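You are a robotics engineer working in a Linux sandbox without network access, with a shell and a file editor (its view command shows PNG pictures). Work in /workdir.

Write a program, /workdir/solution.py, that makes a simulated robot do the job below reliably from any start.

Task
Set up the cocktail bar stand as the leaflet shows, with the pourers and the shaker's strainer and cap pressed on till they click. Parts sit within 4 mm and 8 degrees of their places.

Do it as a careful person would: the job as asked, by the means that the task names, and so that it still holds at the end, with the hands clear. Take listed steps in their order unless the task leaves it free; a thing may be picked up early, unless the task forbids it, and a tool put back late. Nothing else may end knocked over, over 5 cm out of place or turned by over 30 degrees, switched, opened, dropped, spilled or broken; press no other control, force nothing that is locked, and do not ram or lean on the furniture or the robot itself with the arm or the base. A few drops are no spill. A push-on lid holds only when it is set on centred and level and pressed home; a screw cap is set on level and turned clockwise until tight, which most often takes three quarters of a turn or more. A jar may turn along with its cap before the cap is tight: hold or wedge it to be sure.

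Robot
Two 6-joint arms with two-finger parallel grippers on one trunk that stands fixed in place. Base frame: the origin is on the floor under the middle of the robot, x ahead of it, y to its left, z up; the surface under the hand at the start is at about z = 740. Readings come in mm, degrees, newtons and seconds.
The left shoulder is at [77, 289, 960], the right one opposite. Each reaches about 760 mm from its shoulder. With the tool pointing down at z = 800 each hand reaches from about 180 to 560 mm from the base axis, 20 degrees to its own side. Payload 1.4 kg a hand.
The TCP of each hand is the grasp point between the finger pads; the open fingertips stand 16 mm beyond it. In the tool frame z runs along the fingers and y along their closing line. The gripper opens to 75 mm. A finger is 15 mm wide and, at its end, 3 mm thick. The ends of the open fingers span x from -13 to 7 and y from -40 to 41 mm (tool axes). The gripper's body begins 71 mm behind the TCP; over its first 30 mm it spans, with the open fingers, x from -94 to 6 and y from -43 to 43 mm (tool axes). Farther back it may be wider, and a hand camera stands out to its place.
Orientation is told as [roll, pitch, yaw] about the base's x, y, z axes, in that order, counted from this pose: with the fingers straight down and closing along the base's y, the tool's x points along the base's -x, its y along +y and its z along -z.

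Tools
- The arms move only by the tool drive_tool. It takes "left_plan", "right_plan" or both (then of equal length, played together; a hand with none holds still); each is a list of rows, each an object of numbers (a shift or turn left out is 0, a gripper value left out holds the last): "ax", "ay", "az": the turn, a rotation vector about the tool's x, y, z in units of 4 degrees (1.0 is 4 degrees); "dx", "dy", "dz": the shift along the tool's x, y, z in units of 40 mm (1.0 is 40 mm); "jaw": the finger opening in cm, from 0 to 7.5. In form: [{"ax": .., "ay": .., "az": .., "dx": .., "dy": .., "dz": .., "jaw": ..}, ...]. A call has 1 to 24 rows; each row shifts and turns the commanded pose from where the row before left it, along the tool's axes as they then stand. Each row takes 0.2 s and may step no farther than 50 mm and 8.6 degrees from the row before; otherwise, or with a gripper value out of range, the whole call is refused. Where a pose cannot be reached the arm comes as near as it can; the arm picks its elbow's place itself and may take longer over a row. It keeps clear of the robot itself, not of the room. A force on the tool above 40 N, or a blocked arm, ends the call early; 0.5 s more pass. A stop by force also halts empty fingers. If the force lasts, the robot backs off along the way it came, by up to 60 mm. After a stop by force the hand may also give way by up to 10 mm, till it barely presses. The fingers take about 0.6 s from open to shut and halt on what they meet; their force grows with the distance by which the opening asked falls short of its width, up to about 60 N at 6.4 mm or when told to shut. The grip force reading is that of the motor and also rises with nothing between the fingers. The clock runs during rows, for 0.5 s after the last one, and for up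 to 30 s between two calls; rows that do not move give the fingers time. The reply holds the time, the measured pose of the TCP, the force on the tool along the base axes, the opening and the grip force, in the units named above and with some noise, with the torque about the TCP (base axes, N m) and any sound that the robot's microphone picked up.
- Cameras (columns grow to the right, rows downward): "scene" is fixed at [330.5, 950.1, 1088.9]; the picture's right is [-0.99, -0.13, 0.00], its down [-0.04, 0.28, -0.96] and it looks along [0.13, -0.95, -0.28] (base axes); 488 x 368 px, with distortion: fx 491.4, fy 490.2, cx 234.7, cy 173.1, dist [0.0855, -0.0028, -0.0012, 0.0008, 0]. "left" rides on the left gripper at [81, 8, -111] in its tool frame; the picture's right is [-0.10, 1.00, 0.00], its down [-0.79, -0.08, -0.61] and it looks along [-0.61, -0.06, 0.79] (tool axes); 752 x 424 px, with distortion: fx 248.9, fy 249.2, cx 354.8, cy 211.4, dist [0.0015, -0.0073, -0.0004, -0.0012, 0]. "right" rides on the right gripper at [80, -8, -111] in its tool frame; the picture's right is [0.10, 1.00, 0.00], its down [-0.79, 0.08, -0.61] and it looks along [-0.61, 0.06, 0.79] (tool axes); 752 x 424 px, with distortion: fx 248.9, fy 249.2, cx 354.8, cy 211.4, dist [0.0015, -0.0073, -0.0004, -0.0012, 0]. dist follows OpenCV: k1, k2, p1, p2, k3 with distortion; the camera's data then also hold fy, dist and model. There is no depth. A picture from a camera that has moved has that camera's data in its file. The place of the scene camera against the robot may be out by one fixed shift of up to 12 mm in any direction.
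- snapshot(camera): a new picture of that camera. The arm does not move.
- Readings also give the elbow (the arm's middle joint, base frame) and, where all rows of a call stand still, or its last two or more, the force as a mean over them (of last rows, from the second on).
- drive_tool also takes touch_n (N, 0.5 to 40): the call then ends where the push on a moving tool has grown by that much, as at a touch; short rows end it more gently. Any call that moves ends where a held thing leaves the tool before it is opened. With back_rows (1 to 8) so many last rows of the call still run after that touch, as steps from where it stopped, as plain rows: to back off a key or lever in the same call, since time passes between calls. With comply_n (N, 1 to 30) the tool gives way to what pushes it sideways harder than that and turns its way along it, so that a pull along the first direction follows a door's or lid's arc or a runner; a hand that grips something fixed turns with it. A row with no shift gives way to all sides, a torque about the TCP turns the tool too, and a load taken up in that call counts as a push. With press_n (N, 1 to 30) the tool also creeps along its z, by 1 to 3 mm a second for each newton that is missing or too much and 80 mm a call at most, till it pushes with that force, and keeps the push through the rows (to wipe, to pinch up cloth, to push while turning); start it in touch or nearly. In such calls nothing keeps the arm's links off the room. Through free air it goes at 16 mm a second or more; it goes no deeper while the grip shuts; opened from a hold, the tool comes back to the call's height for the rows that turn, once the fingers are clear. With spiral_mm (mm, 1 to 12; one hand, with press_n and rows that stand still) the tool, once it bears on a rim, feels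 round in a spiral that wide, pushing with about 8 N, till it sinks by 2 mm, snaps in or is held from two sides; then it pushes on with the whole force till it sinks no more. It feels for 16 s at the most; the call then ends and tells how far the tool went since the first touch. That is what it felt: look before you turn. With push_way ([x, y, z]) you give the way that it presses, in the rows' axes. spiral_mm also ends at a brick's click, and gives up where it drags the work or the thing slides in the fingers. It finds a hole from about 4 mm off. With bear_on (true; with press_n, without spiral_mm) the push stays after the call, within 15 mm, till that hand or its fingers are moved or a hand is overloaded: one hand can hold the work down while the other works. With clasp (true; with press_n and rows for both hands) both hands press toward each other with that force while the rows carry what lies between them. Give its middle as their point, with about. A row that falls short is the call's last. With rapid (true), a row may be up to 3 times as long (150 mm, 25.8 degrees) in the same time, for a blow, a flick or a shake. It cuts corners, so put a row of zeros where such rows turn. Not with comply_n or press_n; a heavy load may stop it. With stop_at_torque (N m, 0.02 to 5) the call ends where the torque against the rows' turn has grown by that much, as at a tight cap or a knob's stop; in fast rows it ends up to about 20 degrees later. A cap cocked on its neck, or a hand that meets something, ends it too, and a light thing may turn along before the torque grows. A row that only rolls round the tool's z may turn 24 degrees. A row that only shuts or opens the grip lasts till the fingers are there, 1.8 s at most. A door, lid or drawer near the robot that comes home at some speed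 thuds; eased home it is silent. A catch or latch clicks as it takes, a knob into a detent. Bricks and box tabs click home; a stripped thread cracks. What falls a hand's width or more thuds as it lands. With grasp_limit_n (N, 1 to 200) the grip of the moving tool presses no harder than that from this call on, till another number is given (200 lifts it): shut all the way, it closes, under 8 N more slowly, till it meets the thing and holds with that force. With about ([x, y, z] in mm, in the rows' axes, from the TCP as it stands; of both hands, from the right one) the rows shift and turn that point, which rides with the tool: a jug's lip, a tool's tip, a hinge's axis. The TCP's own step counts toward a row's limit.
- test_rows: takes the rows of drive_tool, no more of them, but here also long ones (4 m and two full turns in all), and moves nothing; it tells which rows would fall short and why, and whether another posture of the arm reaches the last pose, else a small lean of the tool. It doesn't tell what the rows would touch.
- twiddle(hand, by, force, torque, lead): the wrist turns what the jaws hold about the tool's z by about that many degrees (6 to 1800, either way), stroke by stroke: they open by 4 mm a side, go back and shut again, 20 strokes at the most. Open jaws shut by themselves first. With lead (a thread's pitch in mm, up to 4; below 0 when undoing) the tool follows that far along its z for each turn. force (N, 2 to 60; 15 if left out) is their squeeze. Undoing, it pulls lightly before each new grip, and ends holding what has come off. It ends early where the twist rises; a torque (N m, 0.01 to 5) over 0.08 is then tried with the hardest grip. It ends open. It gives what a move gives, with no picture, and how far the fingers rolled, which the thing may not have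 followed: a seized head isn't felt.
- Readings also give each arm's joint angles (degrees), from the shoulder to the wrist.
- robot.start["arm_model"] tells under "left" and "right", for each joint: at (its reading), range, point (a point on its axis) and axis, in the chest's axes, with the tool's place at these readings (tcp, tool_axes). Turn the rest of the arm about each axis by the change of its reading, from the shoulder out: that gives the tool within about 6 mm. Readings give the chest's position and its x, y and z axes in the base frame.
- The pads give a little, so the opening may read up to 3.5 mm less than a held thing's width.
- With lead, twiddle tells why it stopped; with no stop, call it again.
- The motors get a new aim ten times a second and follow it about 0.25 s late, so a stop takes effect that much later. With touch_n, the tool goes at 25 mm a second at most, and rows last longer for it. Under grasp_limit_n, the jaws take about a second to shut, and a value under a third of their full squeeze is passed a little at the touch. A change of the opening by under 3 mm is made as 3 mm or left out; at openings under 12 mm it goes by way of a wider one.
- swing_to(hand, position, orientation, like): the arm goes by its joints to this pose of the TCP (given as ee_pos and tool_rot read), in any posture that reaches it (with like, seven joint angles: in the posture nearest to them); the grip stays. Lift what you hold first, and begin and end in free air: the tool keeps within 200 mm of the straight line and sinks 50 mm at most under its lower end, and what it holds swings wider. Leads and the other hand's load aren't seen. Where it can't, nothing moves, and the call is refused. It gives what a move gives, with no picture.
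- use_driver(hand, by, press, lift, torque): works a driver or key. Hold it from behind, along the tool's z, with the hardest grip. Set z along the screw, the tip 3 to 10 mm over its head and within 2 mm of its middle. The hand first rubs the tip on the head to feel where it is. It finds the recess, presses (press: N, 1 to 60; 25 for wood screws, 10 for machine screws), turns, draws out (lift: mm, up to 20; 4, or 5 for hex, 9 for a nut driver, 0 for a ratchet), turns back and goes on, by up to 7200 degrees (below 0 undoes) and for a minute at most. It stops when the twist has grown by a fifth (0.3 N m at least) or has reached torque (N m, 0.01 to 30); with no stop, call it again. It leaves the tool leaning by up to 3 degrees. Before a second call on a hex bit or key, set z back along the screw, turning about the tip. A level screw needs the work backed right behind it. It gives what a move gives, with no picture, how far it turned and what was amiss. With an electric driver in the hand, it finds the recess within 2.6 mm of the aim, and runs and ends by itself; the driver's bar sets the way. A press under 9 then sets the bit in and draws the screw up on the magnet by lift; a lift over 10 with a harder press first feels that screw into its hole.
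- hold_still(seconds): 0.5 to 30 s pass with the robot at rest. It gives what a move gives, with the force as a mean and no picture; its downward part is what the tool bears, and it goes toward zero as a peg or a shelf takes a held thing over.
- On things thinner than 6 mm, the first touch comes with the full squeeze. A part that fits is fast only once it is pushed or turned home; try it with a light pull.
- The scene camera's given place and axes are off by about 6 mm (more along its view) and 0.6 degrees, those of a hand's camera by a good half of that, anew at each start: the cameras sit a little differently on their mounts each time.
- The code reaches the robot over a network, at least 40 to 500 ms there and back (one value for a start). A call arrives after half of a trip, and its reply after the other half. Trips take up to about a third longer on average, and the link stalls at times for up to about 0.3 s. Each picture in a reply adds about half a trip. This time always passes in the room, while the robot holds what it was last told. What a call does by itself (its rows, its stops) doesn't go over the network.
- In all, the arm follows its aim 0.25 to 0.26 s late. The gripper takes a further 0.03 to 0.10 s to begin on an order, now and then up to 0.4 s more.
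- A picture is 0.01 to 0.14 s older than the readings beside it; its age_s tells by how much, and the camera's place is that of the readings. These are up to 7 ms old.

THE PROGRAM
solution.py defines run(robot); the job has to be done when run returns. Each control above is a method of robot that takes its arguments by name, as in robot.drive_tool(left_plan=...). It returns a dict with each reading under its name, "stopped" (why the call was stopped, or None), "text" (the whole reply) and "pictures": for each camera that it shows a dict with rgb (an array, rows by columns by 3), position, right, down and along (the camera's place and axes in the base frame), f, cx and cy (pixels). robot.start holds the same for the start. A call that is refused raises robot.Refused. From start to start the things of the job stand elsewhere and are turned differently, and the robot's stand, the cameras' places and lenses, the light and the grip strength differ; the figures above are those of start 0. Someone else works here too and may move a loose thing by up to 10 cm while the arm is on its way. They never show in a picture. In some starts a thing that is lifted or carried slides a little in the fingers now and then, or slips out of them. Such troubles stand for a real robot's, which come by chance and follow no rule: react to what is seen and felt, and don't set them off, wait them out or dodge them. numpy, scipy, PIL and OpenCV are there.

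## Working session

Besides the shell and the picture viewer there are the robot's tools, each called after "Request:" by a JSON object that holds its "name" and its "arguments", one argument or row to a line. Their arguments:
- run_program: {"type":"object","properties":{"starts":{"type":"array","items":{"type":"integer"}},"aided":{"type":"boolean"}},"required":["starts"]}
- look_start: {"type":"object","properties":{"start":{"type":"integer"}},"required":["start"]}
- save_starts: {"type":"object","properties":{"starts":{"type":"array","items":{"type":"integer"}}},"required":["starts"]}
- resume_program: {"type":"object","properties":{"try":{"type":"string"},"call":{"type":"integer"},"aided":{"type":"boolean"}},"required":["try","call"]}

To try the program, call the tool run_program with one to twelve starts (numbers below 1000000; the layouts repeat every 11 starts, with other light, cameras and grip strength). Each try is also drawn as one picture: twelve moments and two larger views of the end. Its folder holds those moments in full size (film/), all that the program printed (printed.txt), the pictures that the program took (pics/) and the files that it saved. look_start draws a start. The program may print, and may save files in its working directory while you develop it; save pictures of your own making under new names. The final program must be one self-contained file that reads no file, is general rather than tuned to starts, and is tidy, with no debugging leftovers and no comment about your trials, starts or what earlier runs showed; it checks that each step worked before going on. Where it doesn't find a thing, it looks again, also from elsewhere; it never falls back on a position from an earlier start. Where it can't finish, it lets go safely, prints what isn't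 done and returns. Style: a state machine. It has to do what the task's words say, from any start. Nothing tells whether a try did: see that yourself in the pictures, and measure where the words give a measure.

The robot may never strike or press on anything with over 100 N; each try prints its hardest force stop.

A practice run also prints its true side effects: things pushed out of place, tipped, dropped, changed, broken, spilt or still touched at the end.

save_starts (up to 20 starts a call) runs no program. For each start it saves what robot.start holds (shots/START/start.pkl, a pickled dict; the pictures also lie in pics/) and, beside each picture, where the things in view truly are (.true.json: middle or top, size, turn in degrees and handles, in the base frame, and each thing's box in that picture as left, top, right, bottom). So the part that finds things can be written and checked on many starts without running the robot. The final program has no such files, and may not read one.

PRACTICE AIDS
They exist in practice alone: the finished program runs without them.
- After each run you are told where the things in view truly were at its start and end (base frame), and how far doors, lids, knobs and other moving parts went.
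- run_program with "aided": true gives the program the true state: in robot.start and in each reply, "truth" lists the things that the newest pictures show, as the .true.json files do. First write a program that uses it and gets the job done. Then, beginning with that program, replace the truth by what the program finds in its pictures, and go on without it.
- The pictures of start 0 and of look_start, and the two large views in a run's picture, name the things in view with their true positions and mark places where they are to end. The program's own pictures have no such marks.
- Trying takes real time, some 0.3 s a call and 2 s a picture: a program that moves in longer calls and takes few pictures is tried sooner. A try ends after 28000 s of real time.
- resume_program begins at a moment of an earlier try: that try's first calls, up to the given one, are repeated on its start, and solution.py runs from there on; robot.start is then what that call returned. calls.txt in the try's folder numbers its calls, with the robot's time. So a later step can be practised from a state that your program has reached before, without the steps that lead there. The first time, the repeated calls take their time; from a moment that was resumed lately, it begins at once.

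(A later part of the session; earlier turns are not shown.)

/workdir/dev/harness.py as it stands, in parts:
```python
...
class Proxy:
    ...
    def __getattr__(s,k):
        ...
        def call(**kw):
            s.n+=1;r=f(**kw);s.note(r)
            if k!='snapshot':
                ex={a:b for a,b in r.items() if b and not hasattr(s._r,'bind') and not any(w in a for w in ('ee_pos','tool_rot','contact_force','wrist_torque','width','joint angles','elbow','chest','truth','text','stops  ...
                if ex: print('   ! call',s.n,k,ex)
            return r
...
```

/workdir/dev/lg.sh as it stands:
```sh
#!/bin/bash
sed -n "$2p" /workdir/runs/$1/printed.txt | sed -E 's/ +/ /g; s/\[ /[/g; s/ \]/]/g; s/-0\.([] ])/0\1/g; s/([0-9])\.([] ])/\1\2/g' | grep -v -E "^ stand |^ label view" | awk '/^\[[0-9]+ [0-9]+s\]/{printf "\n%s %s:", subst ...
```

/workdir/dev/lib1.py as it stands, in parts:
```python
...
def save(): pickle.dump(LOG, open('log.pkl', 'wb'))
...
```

```bash
cd /workdir; dev/lg.sh 036_start3 40,322 330 | grep -v -E "choose|release|check_label" | cut -c1-330 | sed -E 's/in hand [^|]*\|//g; s/ z\[/ z[/; s/\.0//g'
```

```text
 foot [-1 0.1 -14] [3.2, -1.2, 0.9] |
85 lower: down [0 -0.1 -0.1] [0 -0.2 -0.1] 0.54 T[-8, 1, 0] z[756, 852] tilt1 yaw-91 | foot [-1 -0.1 -14.2] [1.7, -0.1, 4.8] |
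90 inspect: left [-2.3 1.4 -0.5] [-0.1 0 0] 0.42 T[-8, 1, 0] z[756, 851] tilt0 yaw-91 |
95 plan:green cost 8.8 left axis [-0.2 0 -1] at [210 180.2 787.5] |
100 approach: refit [-2.2 -1.2 0.1] [0 0 0] 0.2 T[-8, 2, -1] z[740, 835] tilt0 yaw-129 |
102 grasp: at grip [0.6 -0.1 -0.7] [0.2 0.3 0] | closed 38.2 40 |
106 lift:  held [-1.5 0 -0.9] [0.1 -1.3 -0.1] 0.19 T[-8, 2, -1] z[757, 852] tilt0 yaw-129 |
108 carry: put cost inf [495.1 55 756] [0 0 1] |TROUBLE green: there is no spot for the part in this grip |
108 recover:
110 carry: put cost inf [495.1 55 756] [0 0 1] |TROUBLE green: there is no spot for the part in this grip |
110 recover:
112 put_away: put cost 0.6 [360 436.6 740] [0 0 1] |
114 set_down:  over [0.8 0 0.4] [0.1 0 0] 0.47 T[-8, 0, -1] z[749, 845] tilt2 yaw-88 | set down [0.3 3.8 1.5] [0 0 1] |
120 inspect: left [-1.6 0.5 -0.3] [0.1 0.1 0] 0.3 T[-8, -1, 0] z[740, 835] tilt0 yaw-87 |
121 plan:green cost 3.5 left axis [-0.5 0 -0.9] at [358.5 440.6 787.2] |
126 approach: refit [2.4 0.2 0] [0 0 0] 0.3 T[-10, -1, 0] z[740, 835] tilt0 yaw-87 |
129 grasp: at grip [-0.9 1.1 -2] [-0.4 0.2 0.1] | closed 38.6 40 |
136 lift:  held [0.2 0.2 0.6] [-0.2 -0.7 0.4] 0.36 T[-9, -1, 1] z[753, 849] tilt1 yaw-87 |
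138 carry: put cost 2.7 [495.1 55 756] [0 0 1] |
140 insert:  over [0.8 -0.4 -0.6] [0.2 0.3 -0.4] 0.37 T[-9, 1, 1] z[776, 872] tilt2 yaw-91 | start [-2.3 0.4 -2.2] [-0.3 0.2 0.2] | try [-0.5 0.6 0.4] [-0.2 -0.2 0.5] 0.38 T[-10, 2, 0] z[756, 851] tilt1 yaw-90 | foot [0.6 0.5 -14.7] [-2.2, 1.1, -0.1] |
151 lower: down [0.2 0.2 0] [-0.1 0.3 0.1] 0.42 T[-9, 3, 0] z[756, 851] tilt1 yaw-90 | foot [0.4 0.6 -14.7] [-2.9, 1.6, 4.4] |
156 inspect: left [-2.5 1.4 -1] [0.2 0 0] 0.34 T[-8, 2, 0] z[756, 851] tilt0 yaw-90 |
162 plan:red cost 3.5 left axis [-0.5 0 -0.9] at [571 335.2 787.5] |
168 approach: refit [-1 3.8 -0.6] [0.2 -0.1 0] 0.28 T[-10, 0, 0] z[740, 835] tilt0 yaw-73 |
170 grasp: at grip [0.1 0.3 -0.3] [-0.1 0.1 -0.1] | closed 38.6 40 |
175 lift:  held [-0.1 0 0.1] [-0.1 -0.5 0.2] 0.41 T[-9, 0, 3] z[746, 843] tilt2 yaw-74 |
177 carry: put cost 2.5 [494.8 -9.2 756] [0 0 1] |
179 insert:  over [0.1 -0.1 -0.1] [0.1 -0.6 -0.1] 0.4 T[-9, 2, 0] z[777, 873] tilt2 yaw-90 | start [0 -0.4 -0.4] [0.5 -0.3 -0.1] | try [-0.7 0.1 0.3] [-0.1 -0.3 0.1] 0.46 T[-10, 2, -1] z[756, 852] tilt1 yaw-89 | foot [1.8 0.4 -14.6] [-2.4, 2.8, 0.6] |
189 lower: down [-0.4 0.1 0.2] [0 -0.4 0.1] 0.44 T[-10, 3, 0] z[756, 852] tilt2 yaw-89 | foot [2.3 0.6 -14.5] [-3, 3.5, 3.4] |
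194 inspect: left [-1.2 1.7 -0.9] [0.1 -0.1 0] 0.4 T[-9, 2, 0] z[756, 851] tilt0 yaw-90 |
199 plan:orange pourer cost 10.7 left axis [1 0 -0.3] at [334.5 -153.8 750] |
199 approach: refit [-0.3 -0.1 -0.1] [0 0.2 -0.2] 0.37 T[-7, 3, 0] z[740, 760] tilt90 yaw180 |
201 grasp: at grip [0 -1.5 2] [-0.6 -0.4 -0.2] | closed 18.7 20 |
208 lift:  held [0.6 -0.2 0.9] [0 1.5 0.2] 0.33 T[-8, 3, 2] z[754, 776] tilt91 yaw-104 |
210 carry: put cost 6.6 [495.4 119.2 839] [0 0 1] |
212 insert:  over [0.1 0.1 0] [0 -0.2 -0.1] 0.32 T[-9, 4, 1] z[865, 911] tilt3 yaw83 | rim [0.5 0.4 0] 0.27 | start [0.7 -0.4 -0.8] [0.1 -0.2 -0.1] | try [-0.1 -0.1 0.6] [0 1 0.5] 0.37 T[-8, 3, 1] z[843, 888] tilt1 yaw82 | rim [-0.4 1.9 0] 0.56 | foot [0.6 -2.2 -9.9] [-4.2, -2.4, 2.3]
221 lower: down [0.1 -0.1 0.5] [0 0.8 0.4] 0.4 T[-8, 4, 0] z[843, 888] tilt1 yaw82 | rim [-0.1 2.1 0] 0.37 | foot [0.5 -2.4 -9.5] [-0.4, -1.7, 4.6] |
226 inspect: left [-2.5 0.3 0.1] [-1.4 0.4 0] 0.5 T[-8, 2, 0] z[839, 884] tilt0 yaw80 |
227 plan_press: regrip cost 3.5 left axis [-0.3 0 -0.9] |
227 approach: refit [-1.5 0.8 0] [0.5 -0.5 0] 0.39 T[-9, 2, 1] z[839, 884] tilt0 yaw80 |
230 grasp: at grip [-0.5 -0.2 -0.2] [-0.1 0.8 -0.1] | closed 18.7 20 |
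236 press: press 8 [0.3 0.1 0.9] [-1.6, 0, 5.4] 0 | press 12 [0.6 0.7 0.3] [0.7, 0.6, 10] 0 | press 16 [0.9 1 0.2] [-0.1, 0.4, 12.7] 0 | press 20 [0.4 0.6 -0.8] [0.2, 1, 18.5] 1 |
243 inspect: left [-1.1 1.3 -0.4] [0.1 1.5 0] 0.41 T[-8, 1, 0] z[838, 883] tilt0 yaw80 |
248 plan:green pourer cost 14 right axis [-1 0 -0.2] at [624.8 -448 750] |
248 approach: refit [1.3 0.2 0] [-0.5 0.3 10] 0.24 T[-7, 5, 0] z[740, 760] tilt90 yaw-124 |
252 grasp: at grip [1.4 0.3 -0.4] [0 -0.4 -0.3] | closed 18.7 20 |
259 lift:  held [1.1 0.2 0.9] [0 0.2 -0.2] 0.25 T[-8, 4, 2] z[747, 767] tilt90 yaw-18 |
261 carry: put cost 2.6 [495.1 55 839] [0 0 1] |
264 insert:  over [0.2 0.1 -0.2] [0 0 0.5] 0.23 T[-7, 3, 2] z[865, 910] tilt0 yaw-150 | rim [-0.7 -0.4 0] 0.43 | start [0.4 -0.1 -0.7] [0 0.1 -0.2] | try [0 -0.2 0] [0 0 -0.1] 0.23 T[-7, 3, 2] z[843, 888] tilt0 yaw-150 | rim [-0.3 0.4 0] 0.36 | foot [-4.6 -3.8 -9.5] [1.9, 0.3, 0.4] |
271 lower: down [-0.2 -0.1 -0.6] [0 -1.4 -0.1] 0.27 T[-7, 3, 2] z[843, 889] tilt1 yaw-150 | rim [-0.1 0.5 0] 0.37 | foot [1.8 0.7 -8.7] [-2.1, -2.7, 3.7] |
276 inspect: left [-1.4 2.6 -1.1] [1.6 -0.4 0] 0.35 T[-9, 1, 2] z[839, 884] tilt0 yaw-151 |
277 plan_press: regrip cost 3.7 left axis [-0.3 0 -0.9] |
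277 approach: refit [0.5 -0.8 0] [0.1 0.5 0] 0.44 T[-11, 4, 0] z[839, 884] tilt0 yaw-151 |
281 grasp: at grip [-1 0.9 -3.3] [0.2 0.9 -0.1] | closed 18.3 20 |
288 press: press 8 [1.7 2 1.6] [-0.5, -0.1, 5.2] 1 | press 12 [2 1.6 1.3] [1.9, -1.5, 11.1] 1 | press 16 [1.7 0.5 0.2] [0.8, 1.7, 15.2] 2 |
294 inspect: left [-0.8 2.6 -0.3] [0.4 1.1 0] 0.45 T[-9, 1, 0] z[838, 883] tilt0 yaw-151 |
300 approach: refit [-2.4 1.4 -1] [0.1 0 0] 0.46 T[-7, 2, 0] z[756, 851] tilt0 yaw-98 |
302 grasp: at grip [-2.8 2 -6] [0.7 0.5 0.3] | closed 38.6 40 |
309 twist:
317 inspect: left [-1.3 2.4 -1.4] [-0.1 -0.1 0] 0.47 T[-8, 2, 1] z[756, 851] tilt0 yaw-91 |
322 plan:red pourer cost 21.4 right axis [-0.9 -0.1 0.3] at [566.9 -102 750] |
322 approach: refit [-2.5 2.3 -0.4] [0.1 0.2 5.9] 0.32 T[-7, 2, 0] z[740, 760] tilt90 yaw-24 |
327 grasp: at grip [-0.6 0.4 0.6] [-0.1 0.4 -0.1] | closed 18.7 21.2 |
334 lift:  held [0.4 0.1 0.1] [0 -0.5 0] 0.23 T[-8, 2, 3] z[747, 768] tilt91 yaw34 |
336 carry: put cost 12.3 [240 -460.9 750] [0 -1 0] |
338 set_down:  over [0.6 -0.2 -0.4] [0 -0.5 -0.4] 0.19 T[-5, 1, 0] z[751, 772] tilt91 yaw-99 | set down [1.8 0.6 0.4] [0 -1 0] |
344 inspect: left [-7.1 1.4 -0.7] [-0.4 -0.1 8.5] 0.25 T[-7, 0, 1] z[736, 764] tilt90 yaw-171 |
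345 plan:red pourer cost 3 right axis [-0.9 0 -0.5] at [238.1 -481.2 749.5] |
345 approach: refit [-0.6 -2.1 0.1] [-0.7 -0.1 -0.4] 0.26 T[-7, 2, 0] z[736, 764] tilt90 yaw-171 |
347 grasp: at grip [-0.3 0 1] [-0.1 0 0.2] | closed 18.7 20 |
350 lift:  held [2.3 -0.3 -4.3] [0 -2.4 0.2] 0.37 T[-7, 2, -5] z[751, 779] tilt90 yaw-171 |
352 carry: put cost 2.1 [494.8 -9.2 839] [0 0 1] |TROUBLE red pourer: stopped in row 8 (right hand): the held thing left the tool; the commanded pose is now the measured one |
354 recover:TROUBLE red pourer: the right arm fell short |
358 recover:TROUBLE red pourer: the right arm fell short |
362 recover:TROUBLE red pourer: the right arm fell short |
366 recover:TROUBLE red pourer: the right arm fell short |
370 recover:TROUBLE red pourer: the right arm fell short |
374 recover:TROUBLE red pourer: the right arm fell short |
378 recover:TROUBLE red pourer: the right arm fell short |
382 recover:TROUBLE red pourer: the right arm fell short |
386 recover:TROUBLE red pourer: the right arm fell short |
390 recover:TROUBLE red pourer: the right arm fell short |
394 report:Not done: red pourer, tin, strainer, cap, jigger, jar, stirrer, muddler, pick 1, pick 2, pick 3, pick 4 |cpu 44 mem 243 |
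```

```bash
cd /workdir; ls runs/036_start3; sed -n '350,360p' runs/036_start3/calls.txt | cut -c1-400; ls runs/036_start3/film; sed -i "s/not hasattr(s._r,'bind')/type(s._r).__name__!='Fake'/" dev/harness.py
```

```text
calls.txt
cps
film
film.png
pics
printed.txt
solution.py
truthlog.pkl
views
350 714.3 s drive_tool
351 716.0 s drive_tool
352 716.4 s snapshot
353 719.5 s drive_tool
354 720.6 s swing_to
355 721.8 s drive_tool
356 723.1 s drive_tool
357 724.8 s drive_tool
358 725.9 s swing_to
359 727.0 s drive_tool
360 728.1 s drive_tool
00_0s.png
01_29s.png
02_72s.png
03_99s.png
04_125s.png
05_174s.png
06_249s.png
07_314s.png
08_397s.png
09_495s.png
10_680s.png
11_766s.png
```

```bash
cd /workdir; python3 -c "
from PIL import Image
im=Image.open('runs/036_start3/film.png').convert('RGB');print(im.size);im.crop((0,400,1280,1000)).save('v/a.jpg',quality=85)"
```

```text
(1280, 1000)
```

View /workdir/v/a.jpg

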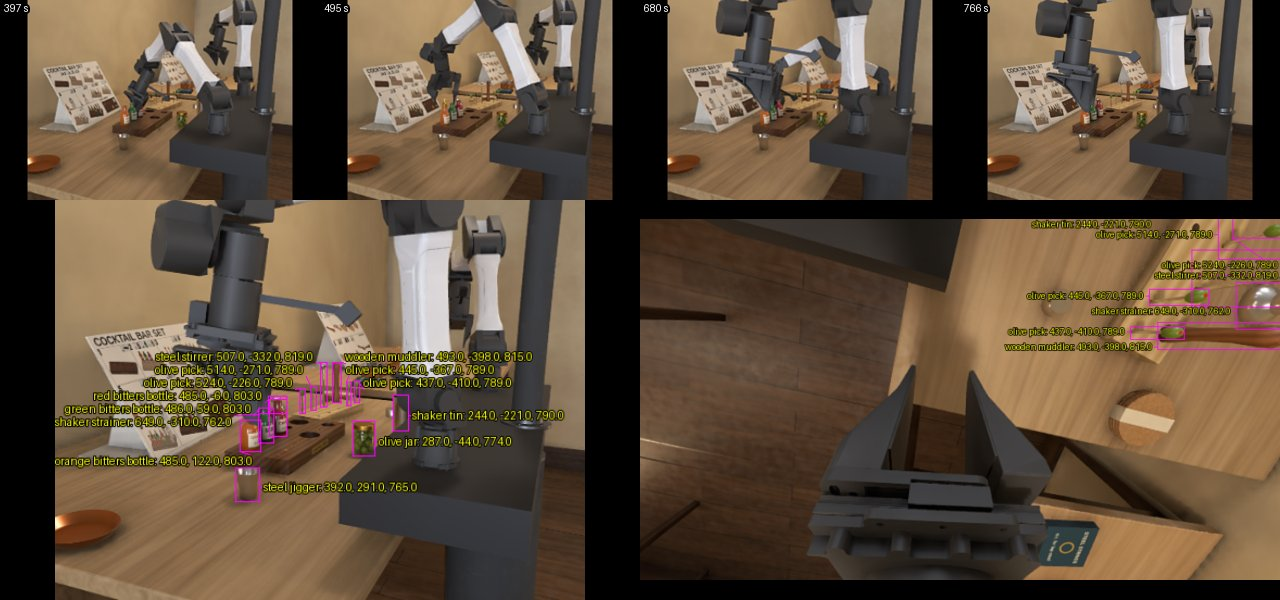

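```bash
cd /workdir; cat > dev/lg.sh <<'EOF'
#!/bin/bash
sed -n "$2p" /workdir/runs/$1/printed.txt | sed -E 's/ +/ /g; s/\[ /[/g; s/ \]/]/g; s/-0\.([] ])/0\1/g; s/([0-9])\.([] ])/\1\2/g; s/\.0([], ])/\1/g' | grep -v -E "${4:-^ stand |^ label view|^ in hand}" | awk '/^\[[0-9]+ [0-9]+s\]/{printf "\n%s %s:", substr($1,2), $3; next}{printf "%s |", $0}' | grep -v -E "^[0-9]+ (choose|release|recover):$" | cut -c1-${3:-330}
EOF
dev/lg.sh 036_start1 92,300 380; dev/lg.sh 036_start1 500,585 380
```

```text
 closed 38.2 40.0 |
148 twist:
152 inspect: left [-1.6 0.6 0.1] [0 -0.1 0] 0.3 T[10, 2, -1] z[756, 851] tilt0 yaw-90.0 |
153 check_label: label error 0 T[8, 2, 0] z[756, 851] tilt0 yaw-90 stand -0.6 |
157 plan:red cost 7.4 left axis [0.2 0 -1] at [347 319.5 787.5] |
163 approach: refit [-0.4 -0.1 -0.1] [0 -0.2 0] 0.32 T[5, 1, 0] z[740, 835] tilt0 yaw128.0 |
166 grasp: at grip [1.8 -0.8 2.3] [0.2 -0.8 -0.1] | closed 38.9 40.0 |
173 lift: held [-3.6 0.7 -2.6] [-0.1 -3.4 0] 0.34 T[7, 2, 0] z[758, 853] tilt0 yaw129.0 |
175 carry: put cost 6.4 [476.9 -9.5 756] [0 0 1] |
178 insert: over [3.3 -0.4 -0.5] [0 2.1 0] 0.46 T[11, 6, -4] z[777, 874] tilt2 yaw-86.0 | start [0.4 0.8 -1.1] [-0.1 0 0.5] | try [-0.1 0 -0.4] [0.1 -0.3 0.1] 0.46 T[12, 7, -4] z[772, 868] tilt1 yaw-85.0 | foot [1.7 3.2 4.3] [3.1, 0.1, 7] |
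189 withdraw: foot [3.3 4.2 5.4] [-5, 2.9, -0.7] |
191 insert: over [-0.1 0 0.1] [0 0 0] 0.45 T[12, 7, -3] z[779, 875] tilt1 yaw-85.0 | start [-0.7 -0.1 -1] [-0.3 0.4 0.5] | try [-0.2 0.1 0.1] [-0.1 -0.1 -0.1] 0.48 T[11, 6, -4] z[772, 867] tilt1 yaw-85.0 | foot [0.6 2.3 4] [2.9, -1, 9.2] |
198 withdraw: foot [0.9 3.4 4.1] [-4, 1.2, -2] |
200 insert: over [0.3 0 -0.2] [0.1 0 0.1] 0.45 T[11, 8, -3] z[780, 876] tilt1 yaw-85.0 | start [-0.7 1.2 -2.8] [-0.2 0.5 0.5] | try [-0.4 0.1 0] [-0.2 -0.2 -0.1] 0.47 T[12, 7, -5] z[772, 868] tilt1 yaw-85.0 | foot [1.8 3 4.2] [3, -0.3, 7.2] |
211 withdraw: foot [2 4.4 3.5] [-0.2, -1, 0.7] |
213 insert: over [0.2 -0.1 -0.1] [0.1 0.1 0.1] 0.48 T[11, 7, -3] z[778, 874] tilt1 yaw-85.0 | start [-0.1 0.4 -1.6] [0 0.4 0.7] | try [-0.2 0.2 0] [-0.2 -0.3 -0.1] 0.45 T[10, 6, -4] z[772, 868] tilt1 yaw-85.0 | foot [0.4 2.4 4.3] [3.1, -0.8, 7.2] |
220 withdraw: foot [-0.1 3.2 3.5] [-0.4, 0.2, -0.1] |
222 insert: over [0.1 0 0] [0 0.1 0] 0.47 T[11, 6, -3] z[778, 873] tilt1 yaw-85.0 | start [-0.4 -0.3 -1] [-0.3 0.5 0.5] | try [-0.1 0 0] [0 -0.1 0] 0.46 T[10, 6, -5] z[772, 868] tilt1 yaw-85.0 | foot [1.5 3.8 4.3] [3.1, -0.6, 5.8] |
229 withdraw: foot [1.7 4.8 3.2] [-1.3, 0.5, -0.4] |TROUBLE red: the part does not go in |
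233 carry: put cost 6.6 [476.9 -9.5 756] [0 0 1] |
234 insert: over [-0.1 -0.2 -0.1] [0.1 -0.1 0.1] 0.45 T[11, 6, -5] z[781, 877] tilt1 yaw-85.0 | start [0 -0.5 -0.7] [0.3 -0.4 -0.2] | try [0 0.2 0.2] [-0.2 0.2 -0.1] 0.48 T[11, 6, -4] z[772, 868] tilt1 yaw-85.0 | foot [0.5 2.2 4.3] [3.4, -0.8, 6.8] |
240 withdraw: foot [0.3 3.1 3.8] [-1.6, 1.7, 0.2] |
242 insert: over [0.2 0 -0.2] [0 0 0.1] 0.52 T[11, 6, -4] z[778, 875] tilt1 yaw-85.0 | start [0.4 0 -0.8] [-0.2 0.1 -0.4] | try [0.3 0.3 -0.1] [-0.2 0 -0.1] 0.43 T[11, 7, -4] z[772, 868] tilt1 yaw-85.0 | foot [1.1 3.4 4.5] [3.4, -0.5, 7.9] |
249 withdraw: foot [1.1 4.6 4.1] [-2.7, 0.5, 0.4] |
251 insert: over [-0.6 -0.4 0.1] [0.2 -0.2 0.1] 0.39 T[11, 6, -3] z[775, 871] tilt1 yaw-85.0 | start [0.3 0.9 -2.8] [-0.3 0.1 -1.3] | try [-0.1 0 0.3] [0 0.1 0] 0.46 T[11, 6, -4] z[772, 868] tilt1 yaw-85.0 | foot [0.7 2.4 4] [3.1, -1.2, 7.6] |
262 withdraw: foot [0.5 3.6 3.1] [-0.9, 0.9, 0.1] |
264 insert: over [0 0 -0.2] [0 -0.1 0] 0.44 T[11, 6, -3] z[775, 871] tilt1 yaw-85.0 | start [-1.2 0.8 -2.7] [0 0.5 0.3] | try [-0.1 0.2 0] [-0.1 -0.2 -0.1] 0.43 T[10, 5, -4] z[772, 868] tilt1 yaw-85.0 | foot [1.2 3.7 4.1] [3.6, -1.6, 6.6] |
275 withdraw: foot [0.5 3.8 3.6] [-2.9, 0.8, -1.1] |
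277 insert: over [0 -0.2 -0.1] [0.1 0 0.1] 0.52 T[11, 6, -2] z[775, 871] tilt1 yaw-85.0 | start [0.7 -0.5 -0.5] [-0.5 0 0.1] | try [1.5 1.2 -0.4] [-0.6 0.5 -0.4] 0.43 T[12, 7, -5] z[772, 868] tilt1 yaw-85.0 | foot [0.7 3.1 4.9] [3.1, -0.1, 7.7] |
284 withdraw: foot [1.1 4.5 4.2] [0.2, -0.5, 1.9] |TROUBLE red: the part does not go in |
288 put_away: put cost 1 [240 36.4 740] [0 0 1] |
290 set_down: over [-3.7 0.4 0] [-0.3 -1.9 -0.3] 0.4 T[11, -1, -5] z[745, 841] tilt1 yaw-176.0 | set down [5.2 -3.7 6.1] [0 0 1] |
296 inspect: left [-1.1 -0.4 0] [0.1 -0.1 0] 0.3 T[11, -1, 0] z[740, 835] tilt0 yaw-176.0 |
297 plan:red cost 4.7 left axis [-0.5 0 -0.9] at [243.3 32.7 787.5] |
303 approach: refit [2.5 -2.4 -0.3] [-0.1 0.2 0] 0.38 T[8, 2, 0] z[740, 835] tilt0 yaw-176.0 |
306 grasp: at grip [0 0.4 -0.7] [0.8 0.2 -0.1] | closed 38.2 40.0 |
312 lift: held [0.6 -2.1 -1.2] [0.8 0.7 -1.8] 0.42 T[8, 2, -20] z[740, 836] tilt1 yaw-174.0 |
314 carry: put cost 2.8 [476.9 -9.5 756] [0 0 1] |
316 insert: over [0.5 0 -0.9] [0 0.9 0] 0.42 T[7, 3, -21] z[772, 868] tilt1 yaw-90.0 | start [39.6 -11.8 17.4] [-2.9 -7.1 3.3] | try [-0.4 -0.1 -1.4] [-0.1 0.2 0.3] 0.25 T[10, 3, -21] z[772, 873] tilt11 yaw-84.0 | foot [25.4 -7.8 26.2] [-1.7, 2.4, 8.2] |
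327 withdraw: foot [25.6 -6.9 26.6] [-1, 0.3, -0.8] |
329 insert: over [0.1 0 -0.3] [-0.1 0.2 0.2] 0.25 T[9, 3, -21] z[771, 873] tilt11 yaw-84.0 |TROUBLE red: stopped in row 1 (left hand): the arm was blocked; the commanded pose is now the measured one |
339 carry: put cost 3.4 [476.9 -9.5 756] [0 0 1] |
340 insert: over [-0.1 0.3 1.9] [-0.1 -0.4 0.2] 0.22 T[6, 3, -20] z[767, 870] tilt16 yaw-85.0 | start [10.6 -0.4 4.7] [-0.3 -0.7 1] | try [0.5 0 1.2] [0 0 0] 0.2 T[7, 4, -18] z[755, 857] tilt10 yaw-81.0 | foot [12.4 -1.4 6.1] [-4.3, 2.7, 8.5] |
351 withdraw: foot [11.8 0 6] [-2.2, 1.3, 2.3] |
353 insert: over [16 -0.4 11.7] [0.1 7 -0.1] 0.36 T[9, 4, 1] z[755, 857] tilt10 yaw-81.0 | start [-0.3 0.5 -0.9] [0.5 -0.4 0] | try [0.8 -0.2 -0.5] [0.1 1.5 -0.2] 0.34 T[7, 3, 0] z[755, 855] tilt5 yaw-82.0 | foot [4.8 -1.4 -13.2] [3.2, -2.6, 2.8] |
360 lower: down [0.6 -0.1 -0.5] [0 1.5 0] 0.35 T[7, 4, 0] z[755, 854] tilt4 yaw-82.0 | foot [4 -1.4 -13.6] [1.2, -1.3, 6] |
365 inspect: left [-5.1 1.5 -0.8] [0 0 0] 0.31 T[14, 2, 0] z[756, 851] tilt0 yaw-82.0 |
366 check_label: label error -7 T[9, 4, 0] z[756, 851] tilt0 yaw-82 stand -0.6 | regrip cost 3 right axis [-0.5 0 -0.9] |
370 approach: refit [-2.3 -2.6 -0.3] [0 -0.1 0] 0.37 T[11, 6, 0] z[756, 851] tilt0 yaw-82.0 |
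374 grasp: at grip [0.6 0.1 0.5] [0.2 0.3 0.6] | closed 38.2 40.0 |
380 twist:
 label error 0 T[10, 4, 0] z[756, 851] tilt0 yaw-87 stand -0.6 |
579 plan:tin cost 1.7 right axis [-0.2 0 -1] at [256 -248.5 790] |
579 approach: refit [-1.8 1 -1.2] [-0.1 -0.3 0] 0.27 T[13, 2, 1] z[740, 840] tilt0 yaw-172.0 |
581 grasp: at grip [-0.2 -0.1 -0.9] [0 0.3 0.1] | closed 53.4 54.1 |
585 lift: held [-0.7 0 -0.2] [0 -0.2 0] 0.32 T[13, 2, 1] z[758, 859] tilt0 yaw-172.0 |
587 carry: put cost 0.8 [473.7 -123.7 758] [0 0 1] |
589 insert: over [0.9 0.2 -0.7] [-0.1 -0.1 0.1] 0.41 T[11, 2, 2] z[784, 885] tilt1 yaw-154.0 | start [-1.2 -0.1 -6.3] [-0.6 0.2 0.6] | try [0 0.1 0] [0 0 0] 0.39 T[10, 3, 2] z[771, 872] tilt1 yaw-154.0 | foot [-4.9 1.1 1.4] [2.6, 1.2, 7.3] |
600 withdraw: foot [-5.4 2.1 1.5] [-0.2, -0.9, 1.3] |
602 insert: over [-0.1 0 -0.1] [0 -0.1 0] 0.4 T[10, 3, 2] z[776, 878] tilt2 yaw-154.0 | start [-0.3 0 -0.7] [-0.3 -0.2 -0.8] | try [0.7 0.4 -0.3] [-0.1 0.5 0.1] 0.37 T[9, 3, 2] z[771, 872] tilt1 yaw-154.0 | foot [-4.2 0.8 1.3] [2.3, 1, 7] |
613 withdraw: foot [-4.7 1.6 1] [-1.9, -1, 0.5] |
615 insert: over [-0.1 -0.1 0] [0 0 0] 0.39 T[11, 3, 1] z[777, 879] tilt2 yaw-154.0 | start [0.7 0.1 1.1] [-0.2 -0.3 -0.7] | try [0.2 0.1 -0.1] [0 0.1 0] 0.36 T[10, 3, 2] z[771, 873] tilt1 yaw-154.0 | foot [-4.7 0.2 1.5] [2.3, 1, 6.9] |
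626 withdraw: foot [-5 0.9 1.3] [0.9, 0.4, 0.5] |
628 insert: over [-0.2 0.1 0.1] [0 -0.1 0] 0.38 T[11, 3, 2] z[778, 880] tilt2 yaw-154.0 | start [3.7 0.8 3.8] [0.1 -1.1 -0.3] | try [1.9 -0.1 -0.5] [0 1.3 0] 0.39 T[10, 4, 2] z[770, 872] tilt2 yaw-154.0 | foot [-2.6 -0.6 0.9] [3.9, 1.5, 6.1] |
639 withdraw: foot [-2.2 0 0.4] [-2.5, -1.7, -1.1] |
641 insert: over [1 -0.1 -0.4] [0 0.6 0] 0.41 T[10, 3, 1] z[778, 881] tilt3 yaw-154.0 | start [-0.1 -0.3 -1.6] [-0.3 0 -0.1] | try [4.9 -0.1 -2] [0.2 2.4 -0.2] 0.37 T[10, 4, 1] z[768, 873] tilt4 yaw-154.0 | foot [-2.8 -0.8 0.8] [3.9, 1.8, 5.9] |
647 withdraw: foot [-2.1 0.5 0.3] [0.4, -0.4, 0.4] |TROUBLE tin: the part does not go in |
651 carry: put cost 0.7 [473.7 -123.7 758] [0 0 1] |
652 insert: over [1.8 0.2 0.2] [-0.2 2.5 0.2] 0.33 T[10, 4, 2] z[776, 881] tilt4 yaw-154.0 | start [-0.2 -0.6 -1.1] [-0.4 -0.1 0.2] | try [0.3 -0.6 -0.5] [0.2 0.2 -0.3] 0.34 T[10, 4, 1] z[758, 859] tilt1 yaw-154.0 | foot [-0.4 -1 -12.5] [2.8, 1.1, 0.9] |
660 lower: down [0.8 0.2 -0.6] [-0.1 0.2 0.2] 0.34 T[11, 3, 1] z[758, 858] tilt0 yaw-154.0 | foot [-1.5 -0.9 -12.2] [2.7, 1.1, 4.3] |
665 inspect: left [-2.3 -0.7 -1.1] [0.1 0.1 0] 0.28 T[13, 3, 1] z[758, 858] tilt0 yaw-154.0 |
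666 plan:strainer cost 3.2 right axis [-0.2 0 -1] at [220 -419.5 762.5] |
```

```bash
cd /workdir; dev/lg.sh 036_start4 140,612 300 | grep -v -E "check_label|twist" | sed -E 's/ rim [^|]*\|//g; s/yaw-?[0-9.]+ //g' | cut -c1-250
```

```text
 try [-0.2 0.2 -0.7] [0 -0.2 0.1] 0.25 T[7, 0, 1] z[840, 885] tilt0 | foot [-4.1 1.6 -10.4] [2.9, 0, -0.3] |
199 lower: down [0.1 -0.1 -0.5] [0 -0.4 -0.1] 0.26 T[7, 0, 0] z[840, 885] tilt1 | foot [0.8 0.3 -10.7] [-3.4, 2, 6.3] |
204 inspect: left [-1.5 -1.1 -0.5] [0.4 -0.1 0] 0.38 T[4, 1, 1] z[839, 884] tilt0 |
205 plan_press: regrip cost 3.3 left axis [-0.3 0 -0.9] |
205 approach: refit [-0.5 -0.5 0] [0.3 0.6 0] 0.42 T[3, 1, 1] z[839, 884] tilt0 |
207 grasp: at grip [-2.3 -1.2 -2.7] [0.1 0.9 0] | closed 18.5 20.0 |
214 press: press 8 [-1 -1.8 0.9] [-1.3, 0.4, 5] 0 | press 12 [-0.7 -1.5 0.2] [0.9, 1.1, 8.7] 0 | press 16 [-1 -0.2 -0.7] [1.1, 1.3, 13.9] 0 | press 20 [-1.4 0.3 -1.5] [0.8, 0.4, 17.8] 0 | press 24 [-3.9 1.1 -3.9] [0.2, 0.8, 22.6] 0 | press 28 [-5.2 1
225 carry: put cost 1.7 [483.4 271.9 839] [0 0 1] |
226 insert: over [-0.3 -0.1 -0.9] [-0.3 0.6 0.4] 0.32 T[3, 2, 1] z[866, 911] tilt1 | start [1 0 0] [0 -0.2 -0.1] | try [1.4 0 0.2] [0 0.6 0] 0.3 T[4, 0, 2] z[839, 887] tilt7 | foot [-5.7 0.7 -10.4] [2.3, 0.4, 2.5] |
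231 lower: down [-0.6 -0.1 0.4] [0.1 -0.7 -0.1] 0.29 T[4, 1, 2] z[839, 887] tilt8 | foot [-4.6 0.6 -10.5] [2, -0.9, 5.1] |
233 press: press 8 [-4.7 1.9 0.9] [-1.2, 0.1, 7.9] 0 | press 12 [-5.3 1.5 0.5] [-0.7, -0.4, 10.5] 0 | press 16 [-5.5 1 -0.2] [-0.7, -1, 13.9] 0 | press 20 [-6.1 2.1 -0.7] [-0.9, -0.8, 18.6] 0 | press 24 [-8 2.3 -2.7] [-0.1, -1.2, 21.9] 0 | press 28 [
244 put_away: put cost inf [217.5 29.2 750] [1 0 0] |TROUBLE orange pourer: there is no spot for the part in this grip |
246 carry: put cost 1.7 [483.4 271.9 839] [0 0 1] |
247 insert: over [-0.6 -0.1 -0.3] [-0.1 -1.4 0.1] 0.29 T[3, 1, 2] z[865, 912] tilt7 | start [-1.7 0.9 -1.2] [0.1 -0.2 -0.3] | try [-0.1 0.2 1] [0.1 -0.7 -0.2] 0.31 T[4, 1, 2] z[840, 887] tilt8 | foot [-6 1.2 -11] [4.6, 0.1, 0.9] |
258 lower: down [-0.6 0.4 0] [0 -0.9 0] 0.28 T[3, 1, 1] z[839, 887] tilt8 | foot [-4.7 1.2 -10.8] [-2.1, 0.6, 4.7] |
260 press: press 8 [-5 0.7 0.5] [1.6, 0.4, 8] 0 | press 12 [-5.1 0.3 0.4] [-0.6, 0.8, 10] 0 | press 16 [-5.2 0.6 0] [1.4, 0.3, 14.5] 0 | press 20 [-5.7 1.8 -0.6] [-0.7, -0.5, 18.6] 0 | press 24 [-7.1 1.7 -2.7] [0.9, 0.5, 22.2] 0 | press 28 [-8.8 2.2 
271 put_away: put cost inf [217.5 29.2 750] [1 0 0] |TROUBLE orange pourer: there is no spot for the part in this grip |
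273 carry: put cost 1.7 [483.4 271.9 839] [0 0 1] |
274 insert: over [-0.8 0.2 0.3] [0.2 -1.1 -0.2] 0.34 T[2, 1, 2] z[867, 914] tilt7 | start [-0.9 0.1 0.2] [-0.4 0 -0.2] | try [-0.2 0.2 0.2] [-0.3 -0.5 0.4] 0.3 T[2, 0, 3] z[842, 888] tilt5 | foot [-5.9 0.5 -9.7] [-4.2, 0, -0.3] |
280 lower: down [0.8 -0.1 -0.8] [0 0.7 0] 0.26 T[3, 0, 2] z[839, 886] tilt6 | foot [-1.4 1 -10.7] [-0.7, 0, 5.2] |
282 press: press 8 [-1.2 1.1 0.1] [-1.1, -0.2, 7.3] 0 | press 12 [-0.9 1.2 -0.1] [0.6, -1, 9.6] 0 | press 16 [-0.7 0.8 -0.4] [1.4, -1.1, 14.6] 0 | press 20 [-0.8 1.2 -1.3] [0.2, -1.1, 18.3] 0 | press 24 [-2.7 1.2 -3.1] [0.5, -0.9, 21.7] 0 | press 28 
292 put_away: put cost inf [217.5 29.2 750] [1 0 0] |TROUBLE orange pourer: there is no spot for the part in this grip |
294 put_away: put cost inf [217.5 29.2 750] [1 0 0] |TROUBLE orange pourer: there is no spot for the part in this grip |
296 put_away: put cost inf [217.5 29.2 750] [1 0 0] |TROUBLE orange pourer: there is no spot for the part in this grip |
300 inspect: left [-10 -5.1 -0.2] [-0.1 -0.3 0] 0.23 T[167, -126, -111] z[738, 762] tilt90 |
301 plan:green pourer cost 4.4 left axis [-0.9 0 -0.5] at [473.3 266.8 861.3] |
301 approach: refit [-8.6 -4.4 -0.9] [2.5 -0.1 0] 0.07 T[175, -121, -110] z[738, 762] tilt90 |TROUBLE green pourer: the part is not where it was |
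306 search: found pourer [650.2 57.5 750] [0.5 -0.9 0] 1.24 T[-265, -97, 0] z[740, 760] tilt90 |
349 plan:green pourer cost 12 left axis [0.9 0 -0.5] at [382.2 -37.7 750] |
349 approach: refit [0.1 -0.2 -0.3] [-0.1 0 5.7] 0.34 T[3, -1, 0] z[740, 760] tilt90 |
353 grasp: at grip [0.4 -0.7 0.5] [0 -0.7 0.2] | closed 18.5 20.0 |
358 lift: held [-1.3 0.1 -0.7] [-0.1 -1.2 -0.5] 0.42 T[3, -2, 2] z[753, 774] tilt90 |
360 carry: put cost 5.9 [483.3 207.7 839] [0 0 1] |
363 insert: over [0.1 0.2 0.2] [0.1 1.5 0.5] 0.43 T[5, 0, -1] z[863, 908] tilt1 | start [-0.6 0.3 -0.1] [-0.1 0.3 -0.6] | try [0.5 0 0] [0 0.8 0.1] 0.33 T[4, -1, -3] z[843, 889] tilt2 | foot [1.7 1.2 -4.2] [-1.1, -0.2, 1.6] |
372 lower: down [0.5 -0.2 0] [0.1 0.7 0.3] 0.36 T[4, -2, -2] z[839, 885] tilt1 | foot [1.2 0 -9.2] [2.7, 1.7, 2.1] |
377 inspect: left [-1 0.8 0] [-0.8 -0.4 0] 0.41 T[4, 0, 0] z[839, 884] tilt0 |
378 plan_press: regrip cost 3.6 left axis [-0.5 0 -0.9] |
378 approach: refit [0.5 0.9 -0.2] [0.8 1.3 0] 0.4 T[2, 0, 1] z[839, 884] tilt0 |
381 grasp: at grip [1.1 0.3 0.3] [0 -0.2 -0.1] | closed 18.5 20.0 |
386 press: press 8 [0.8 0.4 0.6] [1.4, 0.2, 5.3] 0 | press 12 [0.5 1.7 0.1] [0.2, 0.1, 9.3] 0 | press 16 [-0.7 1.8 -0.8] [0.6, -1.4, 14.2] 0 | press 20 [-2.5 1.8 -3.5] [1.3, -0.1, 18.7] 1 |
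393 inspect: left [-2.8 1.4 -0.5] [-0.2 0.8 0] 0.54 T[5, -1, 0] z[838, 883] tilt0 |
398 approach: refit [-1.2 1.9 -0.4] [0 -0.1 0] 0.45 T[4, -1, 0] z[756, 851] tilt0 |
401 grasp: at grip [3.6 0.4 5.4] [-0.5 -0.4 -0.1] | closed 38.9 40.0 |
413 inspect: left [-0.4 1.9 -0.5] [-0.1 -0.1 0] 0.38 T[3, -1, 0] z[756, 851] tilt0 |
418 approach: refit [-4 2 -0.8] [-0.1 0 0] 0.34 T[7, -1, 0] z[756, 851] tilt0 |
421 grasp: at grip [-0.8 0.4 0.2] [0 0.6 0.2] | closed 38.6 40.0 |
429 inspect: left [-2.3 1.8 -1.3] [0 -0.1 0] 0.39 T[6, -2, 1] z[756, 851] tilt0 |
435 approach: refit [-0.3 0.5 -1.5] [-0.2 -0.1 0] 0.4 T[4, 0, 1] z[756, 851] tilt0 |
437 grasp: at grip [0.6 -0.6 0.5] [-0.6 -0.2 -0.3] | closed 38.2 40.0 |
445 inspect: left [-2.1 -0.7 -1.7] [0 -0.1 0] 0.37 T[5, 0, 1] z[756, 851] tilt0 |
450 plan:red pourer cost 18.8 left axis [1 0 0] at [604.2 118.6 750] |
450 approach: refit [11.1 0.5 0] [-0.1 0.1 -0.5] 0.04 T[25, 22, 0] z[738, 762] tilt90 |TROUBLE red pourer: the part is not where it was |
456 search: found pourer [635 141.2 750] [-0.3 -1 0] 1.49 T[5, 0, 0] z[738, 762] tilt90 |
467 plan:red pourer cost 25.2 left axis [-0.7 -0.2 0.7] at [650.2 57.5 750] |
467 approach: refit [-1.4 4.6 -0.2] [-0.1 0.1 17.6] 0.22 T[3, 5, 0] z[736, 764] tilt90 |
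469 grasp: at grip [4.7 -3.2 6.2] [-0.6 -0.9 -0.3] | closed 27.3 21.5 |TROUBLE red pourer: the fingers did not close on the part |
479 search: found pourer [650 69.5 750] [0.3 1 0] 1.37 T[5, 0, 0] z[738, 762] tilt90 |
491 plan:red pourer cost 27 left axis [0 1 0] at [650 69.5 750] |
491 approach: refit [-3.1 1.7 0] [0 0 8.8] 0.24 T[8, -2, 0] z[738, 762] tilt90 |
496 grasp: at grip [-0.4 0 -2] [0 -0.1 -0.2] | closed 43.9 45.0 |
503 lift: held [-2.5 1.3 2.4] [0.6 -0.4 -1.3] 0.36 T[8, 0, 2] z[755, 781] tilt92 |
505 carry: put cost 12 [251.2 569.7 750] [-0.5 0.9 0] |
507 set_down: over [0.2 0.1 0.2] [-0.1 0 -0.2] 0.35 T[6, -1, 0] z[751, 778] tilt91 | set down [7 9.2 3.1] [-0.5 0.9 0] |
513 inspect: left [-5.6 -2.5 -0.2] [0.1 0 -5.6] 0.04 T[30, 13, 0] z[737, 763] tilt90 |TROUBLE red pourer: the part is not where it was put |
514 search: found pourer [267.7 610.2 750] [-0.5 0.9 0] 1.82 T[5, 0, 0] z[737, 763] tilt90 |
524 plan:red pourer cost 3.5 left axis [-0.9 0 -0.5] at [267.7 610.2 750] |
524 approach: refit [1.4 -0.6 0] [0.1 0 -7.2] 0.29 T[4, 0, 0] z[737, 763] tilt90 |
526 grasp: at grip [-1.4 -3.7 -2.9] [-1.2 0.6 -0.4] | closed 18.7 20.0 |
533 lift: held [0.8 0.6 -3.4] [-0.1 -3.3 0.4] 0.28 T[3, 1, -4] z[753, 780] tilt90 |
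535 carry: put cost 2.2 [483.2 143.5 839] [0 0 1] |
537 insert: over [0.1 0.2 -0.5] [0 -0.1 0.2] 0.26 T[11, -2, 1] z[865, 911] tilt3 | start [0.1 0 0.8] [-0.6 0 -0.1] | try [0.2 0.2 -0.3] [-0.1 -0.4 0.4] 0.32 T[12, -2, 1] z[851, 897] tilt2 | foot [3.7 1 0.4] [2.2, -0.4, 0.8] |
543 withdraw: foot [2.5 0.4 0.8] [0.1, -0.5, -0.3] |
545 insert: over [0.2 0.1 -0.3] [0 -0.2 0.1] 0.31 T[13, 0, 1] z[867, 913] tilt2 | start [-0.5 -0.4 1.5] [0 0 0.1] | try [0.1 0.1 -0.3] [0 -0.1 0.1] 0.31 T[12, -1, 0] z[851, 897] tilt3 | foot [2.2 -1.3 0.8] [2.8, -0.1, 1.5] |
551 withdraw: foot [1 0 1] [0, -0.7, -0.5] |
553 insert: over [0.1 0 -0.1] [0 -0.5 0] 0.32 T[13, -1, 1] z[866, 912] tilt2 | start [2 0 2] [-0.2 -0.6 0.2] | try [0.1 0 -0.2] [0 0 0] 0.31 T[13, -1, 0] z[851, 897] tilt3 | foot [3.9 -0.8 1.1] [2.2, -1.1, 0.5] |
564 withdraw: foot [2.2 -0.2 1.3] [-0.3, 0.3, -0.3] |
566 insert: over [0.1 0.1 -0.2] [0 0 0.1] 0.32 T[14, -1, 2] z[866, 913] tilt3 | start [0.4 0.1 1.1] [-0.2 -0.1 0.3] | try [0 0 -0.2] [0 0.4 -0.1] 0.31 T[14, -1, 0] z[851, 897] tilt4 | foot [3.6 -2.4 0.5] [1.4, -1.2, 0.8] |
572 withdraw: foot [2.6 -2.3 0.6] [-0.1, -0.7, -1.3] |
574 insert: over [0.4 -0.2 -0.3] [0.1 0.1 -0.4] 0.28 T[14, -2, 1] z[869, 915] tilt4 | start [3.4 -0.8 2.4] [-0.2 -0.7 0] | try [0.1 0 -0.2] [0 0.9 0] 0.28 T[14, -1, 0] z[851, 897] tilt3 | foot [4 -0.1 0.8] [2, -0.2, 1.8] |
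585 withdraw: foot [3.4 1.8 1.3] [-0.8, 0.2, 0] |TROUBLE red pourer: the part does not go in |
589 put_away: put cost inf [217.5 29.2 750] [1 0 0] |TROUBLE red pourer: there is no spot for the part in this grip |
591 carry: put cost 2.1 [483.2 143.5 839] [0 0 1] |
592 insert: over [0.9 0 -0.7] [0 1.3 0] 0.28 T[14, -1, 1] z[859, 906] tilt5 | start [0.1 -0.3 -0.5] [-0.1 0.2 -0.1] | try [0.6 -0.2 -0.8] [0 1.1 0] 0.3 T[16, -2, 2] z[845, 891] tilt3 | foot [-0.2 1.2 -5.9] [1.3, -1.3, 0.7] |
598 lower: down [0.6 0.1 -1.1] [0 0.5 0] 0.35 T[15, -1, 1] z[845, 891] tilt1 | foot [2.1 -0.6 -6.6] [-6.1, 1.7, 8.2] |
603 inspect: left [8.6 -1 2.3] [0.1 1.1 0] 0.29 T[9, 0, 0] z[840, 888] tilt9 |
604 plan_press: regrip cost 3.4 left axis [-0.3 0 -0.9] |
604 approach: refit [14.4 -2.5 0.3] [-2.4 1.3 0] 0.48 T[3, 1, 2] z[840, 888] tilt9 |
606 grasp: at grip [-0.4 0.2 -0.9] [-0.2 0.2 0.1] | closed 18.7 20.0 |
612 press: press 8 [1.5 -0.4 1.3] [3.1, -1.2, 7.8] 1 | press 12 [1.2 0.5 0.1] [-0.7, -0.1, 9.6] 1 | press 16 [0.4 1.2 -0.5] [0.2, -0.8, 14.1] 1 | press 20 [-0.7 2.2 -1.4] [0.3, -1, 19.1] 1 | press 24 [-4.7 3.9 -3.7] [-0.8, -0.9, 21.4] 1 | press 28 [-
621 inspect: left [2.3 3.1 0] [-0.1 -0.1 0] 0.08 T[-14, 0, -1] z[838, 883] tilt0 |TROUBLE red pourer: the part is not where it was put |
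622 search:
666 plan:tin cost 7.1 right axis [0.2 0 -1] at [200 -234.6 790] |
666 approach: refit [-2.1 -1.2 -0.7] [-0.1 0 0] 0.4 T[6, 0, 1] z[740, 840] tilt0 |
669 grasp: at grip [-0.3 -0.1 -0.6] [0 0.3 0.1] | closed 54 54.1 |
673 lift: held [2.3 0.1 1.2] [0 1.1 0] 0.38 T[7, 0, 2] z[759, 860] tilt1 |
675 carry: put cost 4.4 [480.9 29.3 758] [0 0 1] |
677 insert: over [-1.4 0 -1.1] [-0.1 -0.9 -0.1] 0.48 T[4, 0, 1] z[785, 886] tilt1 | start [-2.6 -1.2 -5.5] [-0.2 0.9 -1.2] | try [4 0.6 0.3] [-0.3 2.6 -0.2] 0.45 T[3, 0, 0] z[758, 859] tilt1 | foot [-0.1 -0.2 -12.7] [-5.1, -2, 0.6] |
688 lower: down [0.4 0 -0.1] [0 0.2 0] 0.45 T[3, 0, 1] z[758, 859] tilt1 | foot [0 0.1 -12.8] [-4.3, -2.7, 2.5] |
693 inspect: left [-0.8 0.4 -0.8] [0.1 0.1 0] 0.33 T[4, -1, 1] z[758, 858] tilt0 |
694 plan:strainer cost 9.3 right axis [0.3 0 -0.9] at [173 -421.6 762.5] |
694 approach: refit [8.6 -6.8 0] [0 0 0] 0.06 T[418, 313, -1] z[740, 785] tilt0 |TROUBLE strainer: the part is not where it was |
700 search: found strainer [309 -326.6 762.5] [0 0 1] 0.71 T[291, 212, 0] z[740, 785] tilt0 |
711 plan:strainer cost 4.1 right axis [-0.5 0 -0.9] at [309 -326.6 762.5] |
711 approach: refit [8.7 -15 0.5] [0 0 0] 0.03 T[282, 227, -1] z[740, 785] tilt0 |TROUBLE strainer: the part is not where it was |
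716 search: found strainer [595.4 -127.6 767.6] [-1 0 -0.3] 0.5 T[5, 13, -6] z[740, 785] tilt0 |
758 plan:strainer cost 18.6 right axis [1 0 0] at [595.4 -127.6 767.6] |
758 approach: refit [-7 -0.9 -0.3] [0.1 0.4 -10.2] 0.12 T[12, 14, -5] z[740, 785] tilt0 |
762 grasp: at grip [2.6 2.1 4.6] [0.4 -0.7 0.2] | closed 0 28.0 |TROUBLE strainer: the fingers did not close on the part |
772 search: found strainer [606.4 -125.5 762.5] [0 0 1] 0.84 T[5, 4, 0] z[740, 785] tilt0 |
782 plan:strainer cost 2.9 right axis [-0.5 0 -0.9] at [606.4 -125.5 762.5] |
782 approach: refit [-2.1 0.6 -0.3] [0 0 0] 0.18 T[7, 3, 0] z[740, 785] tilt0 |
```

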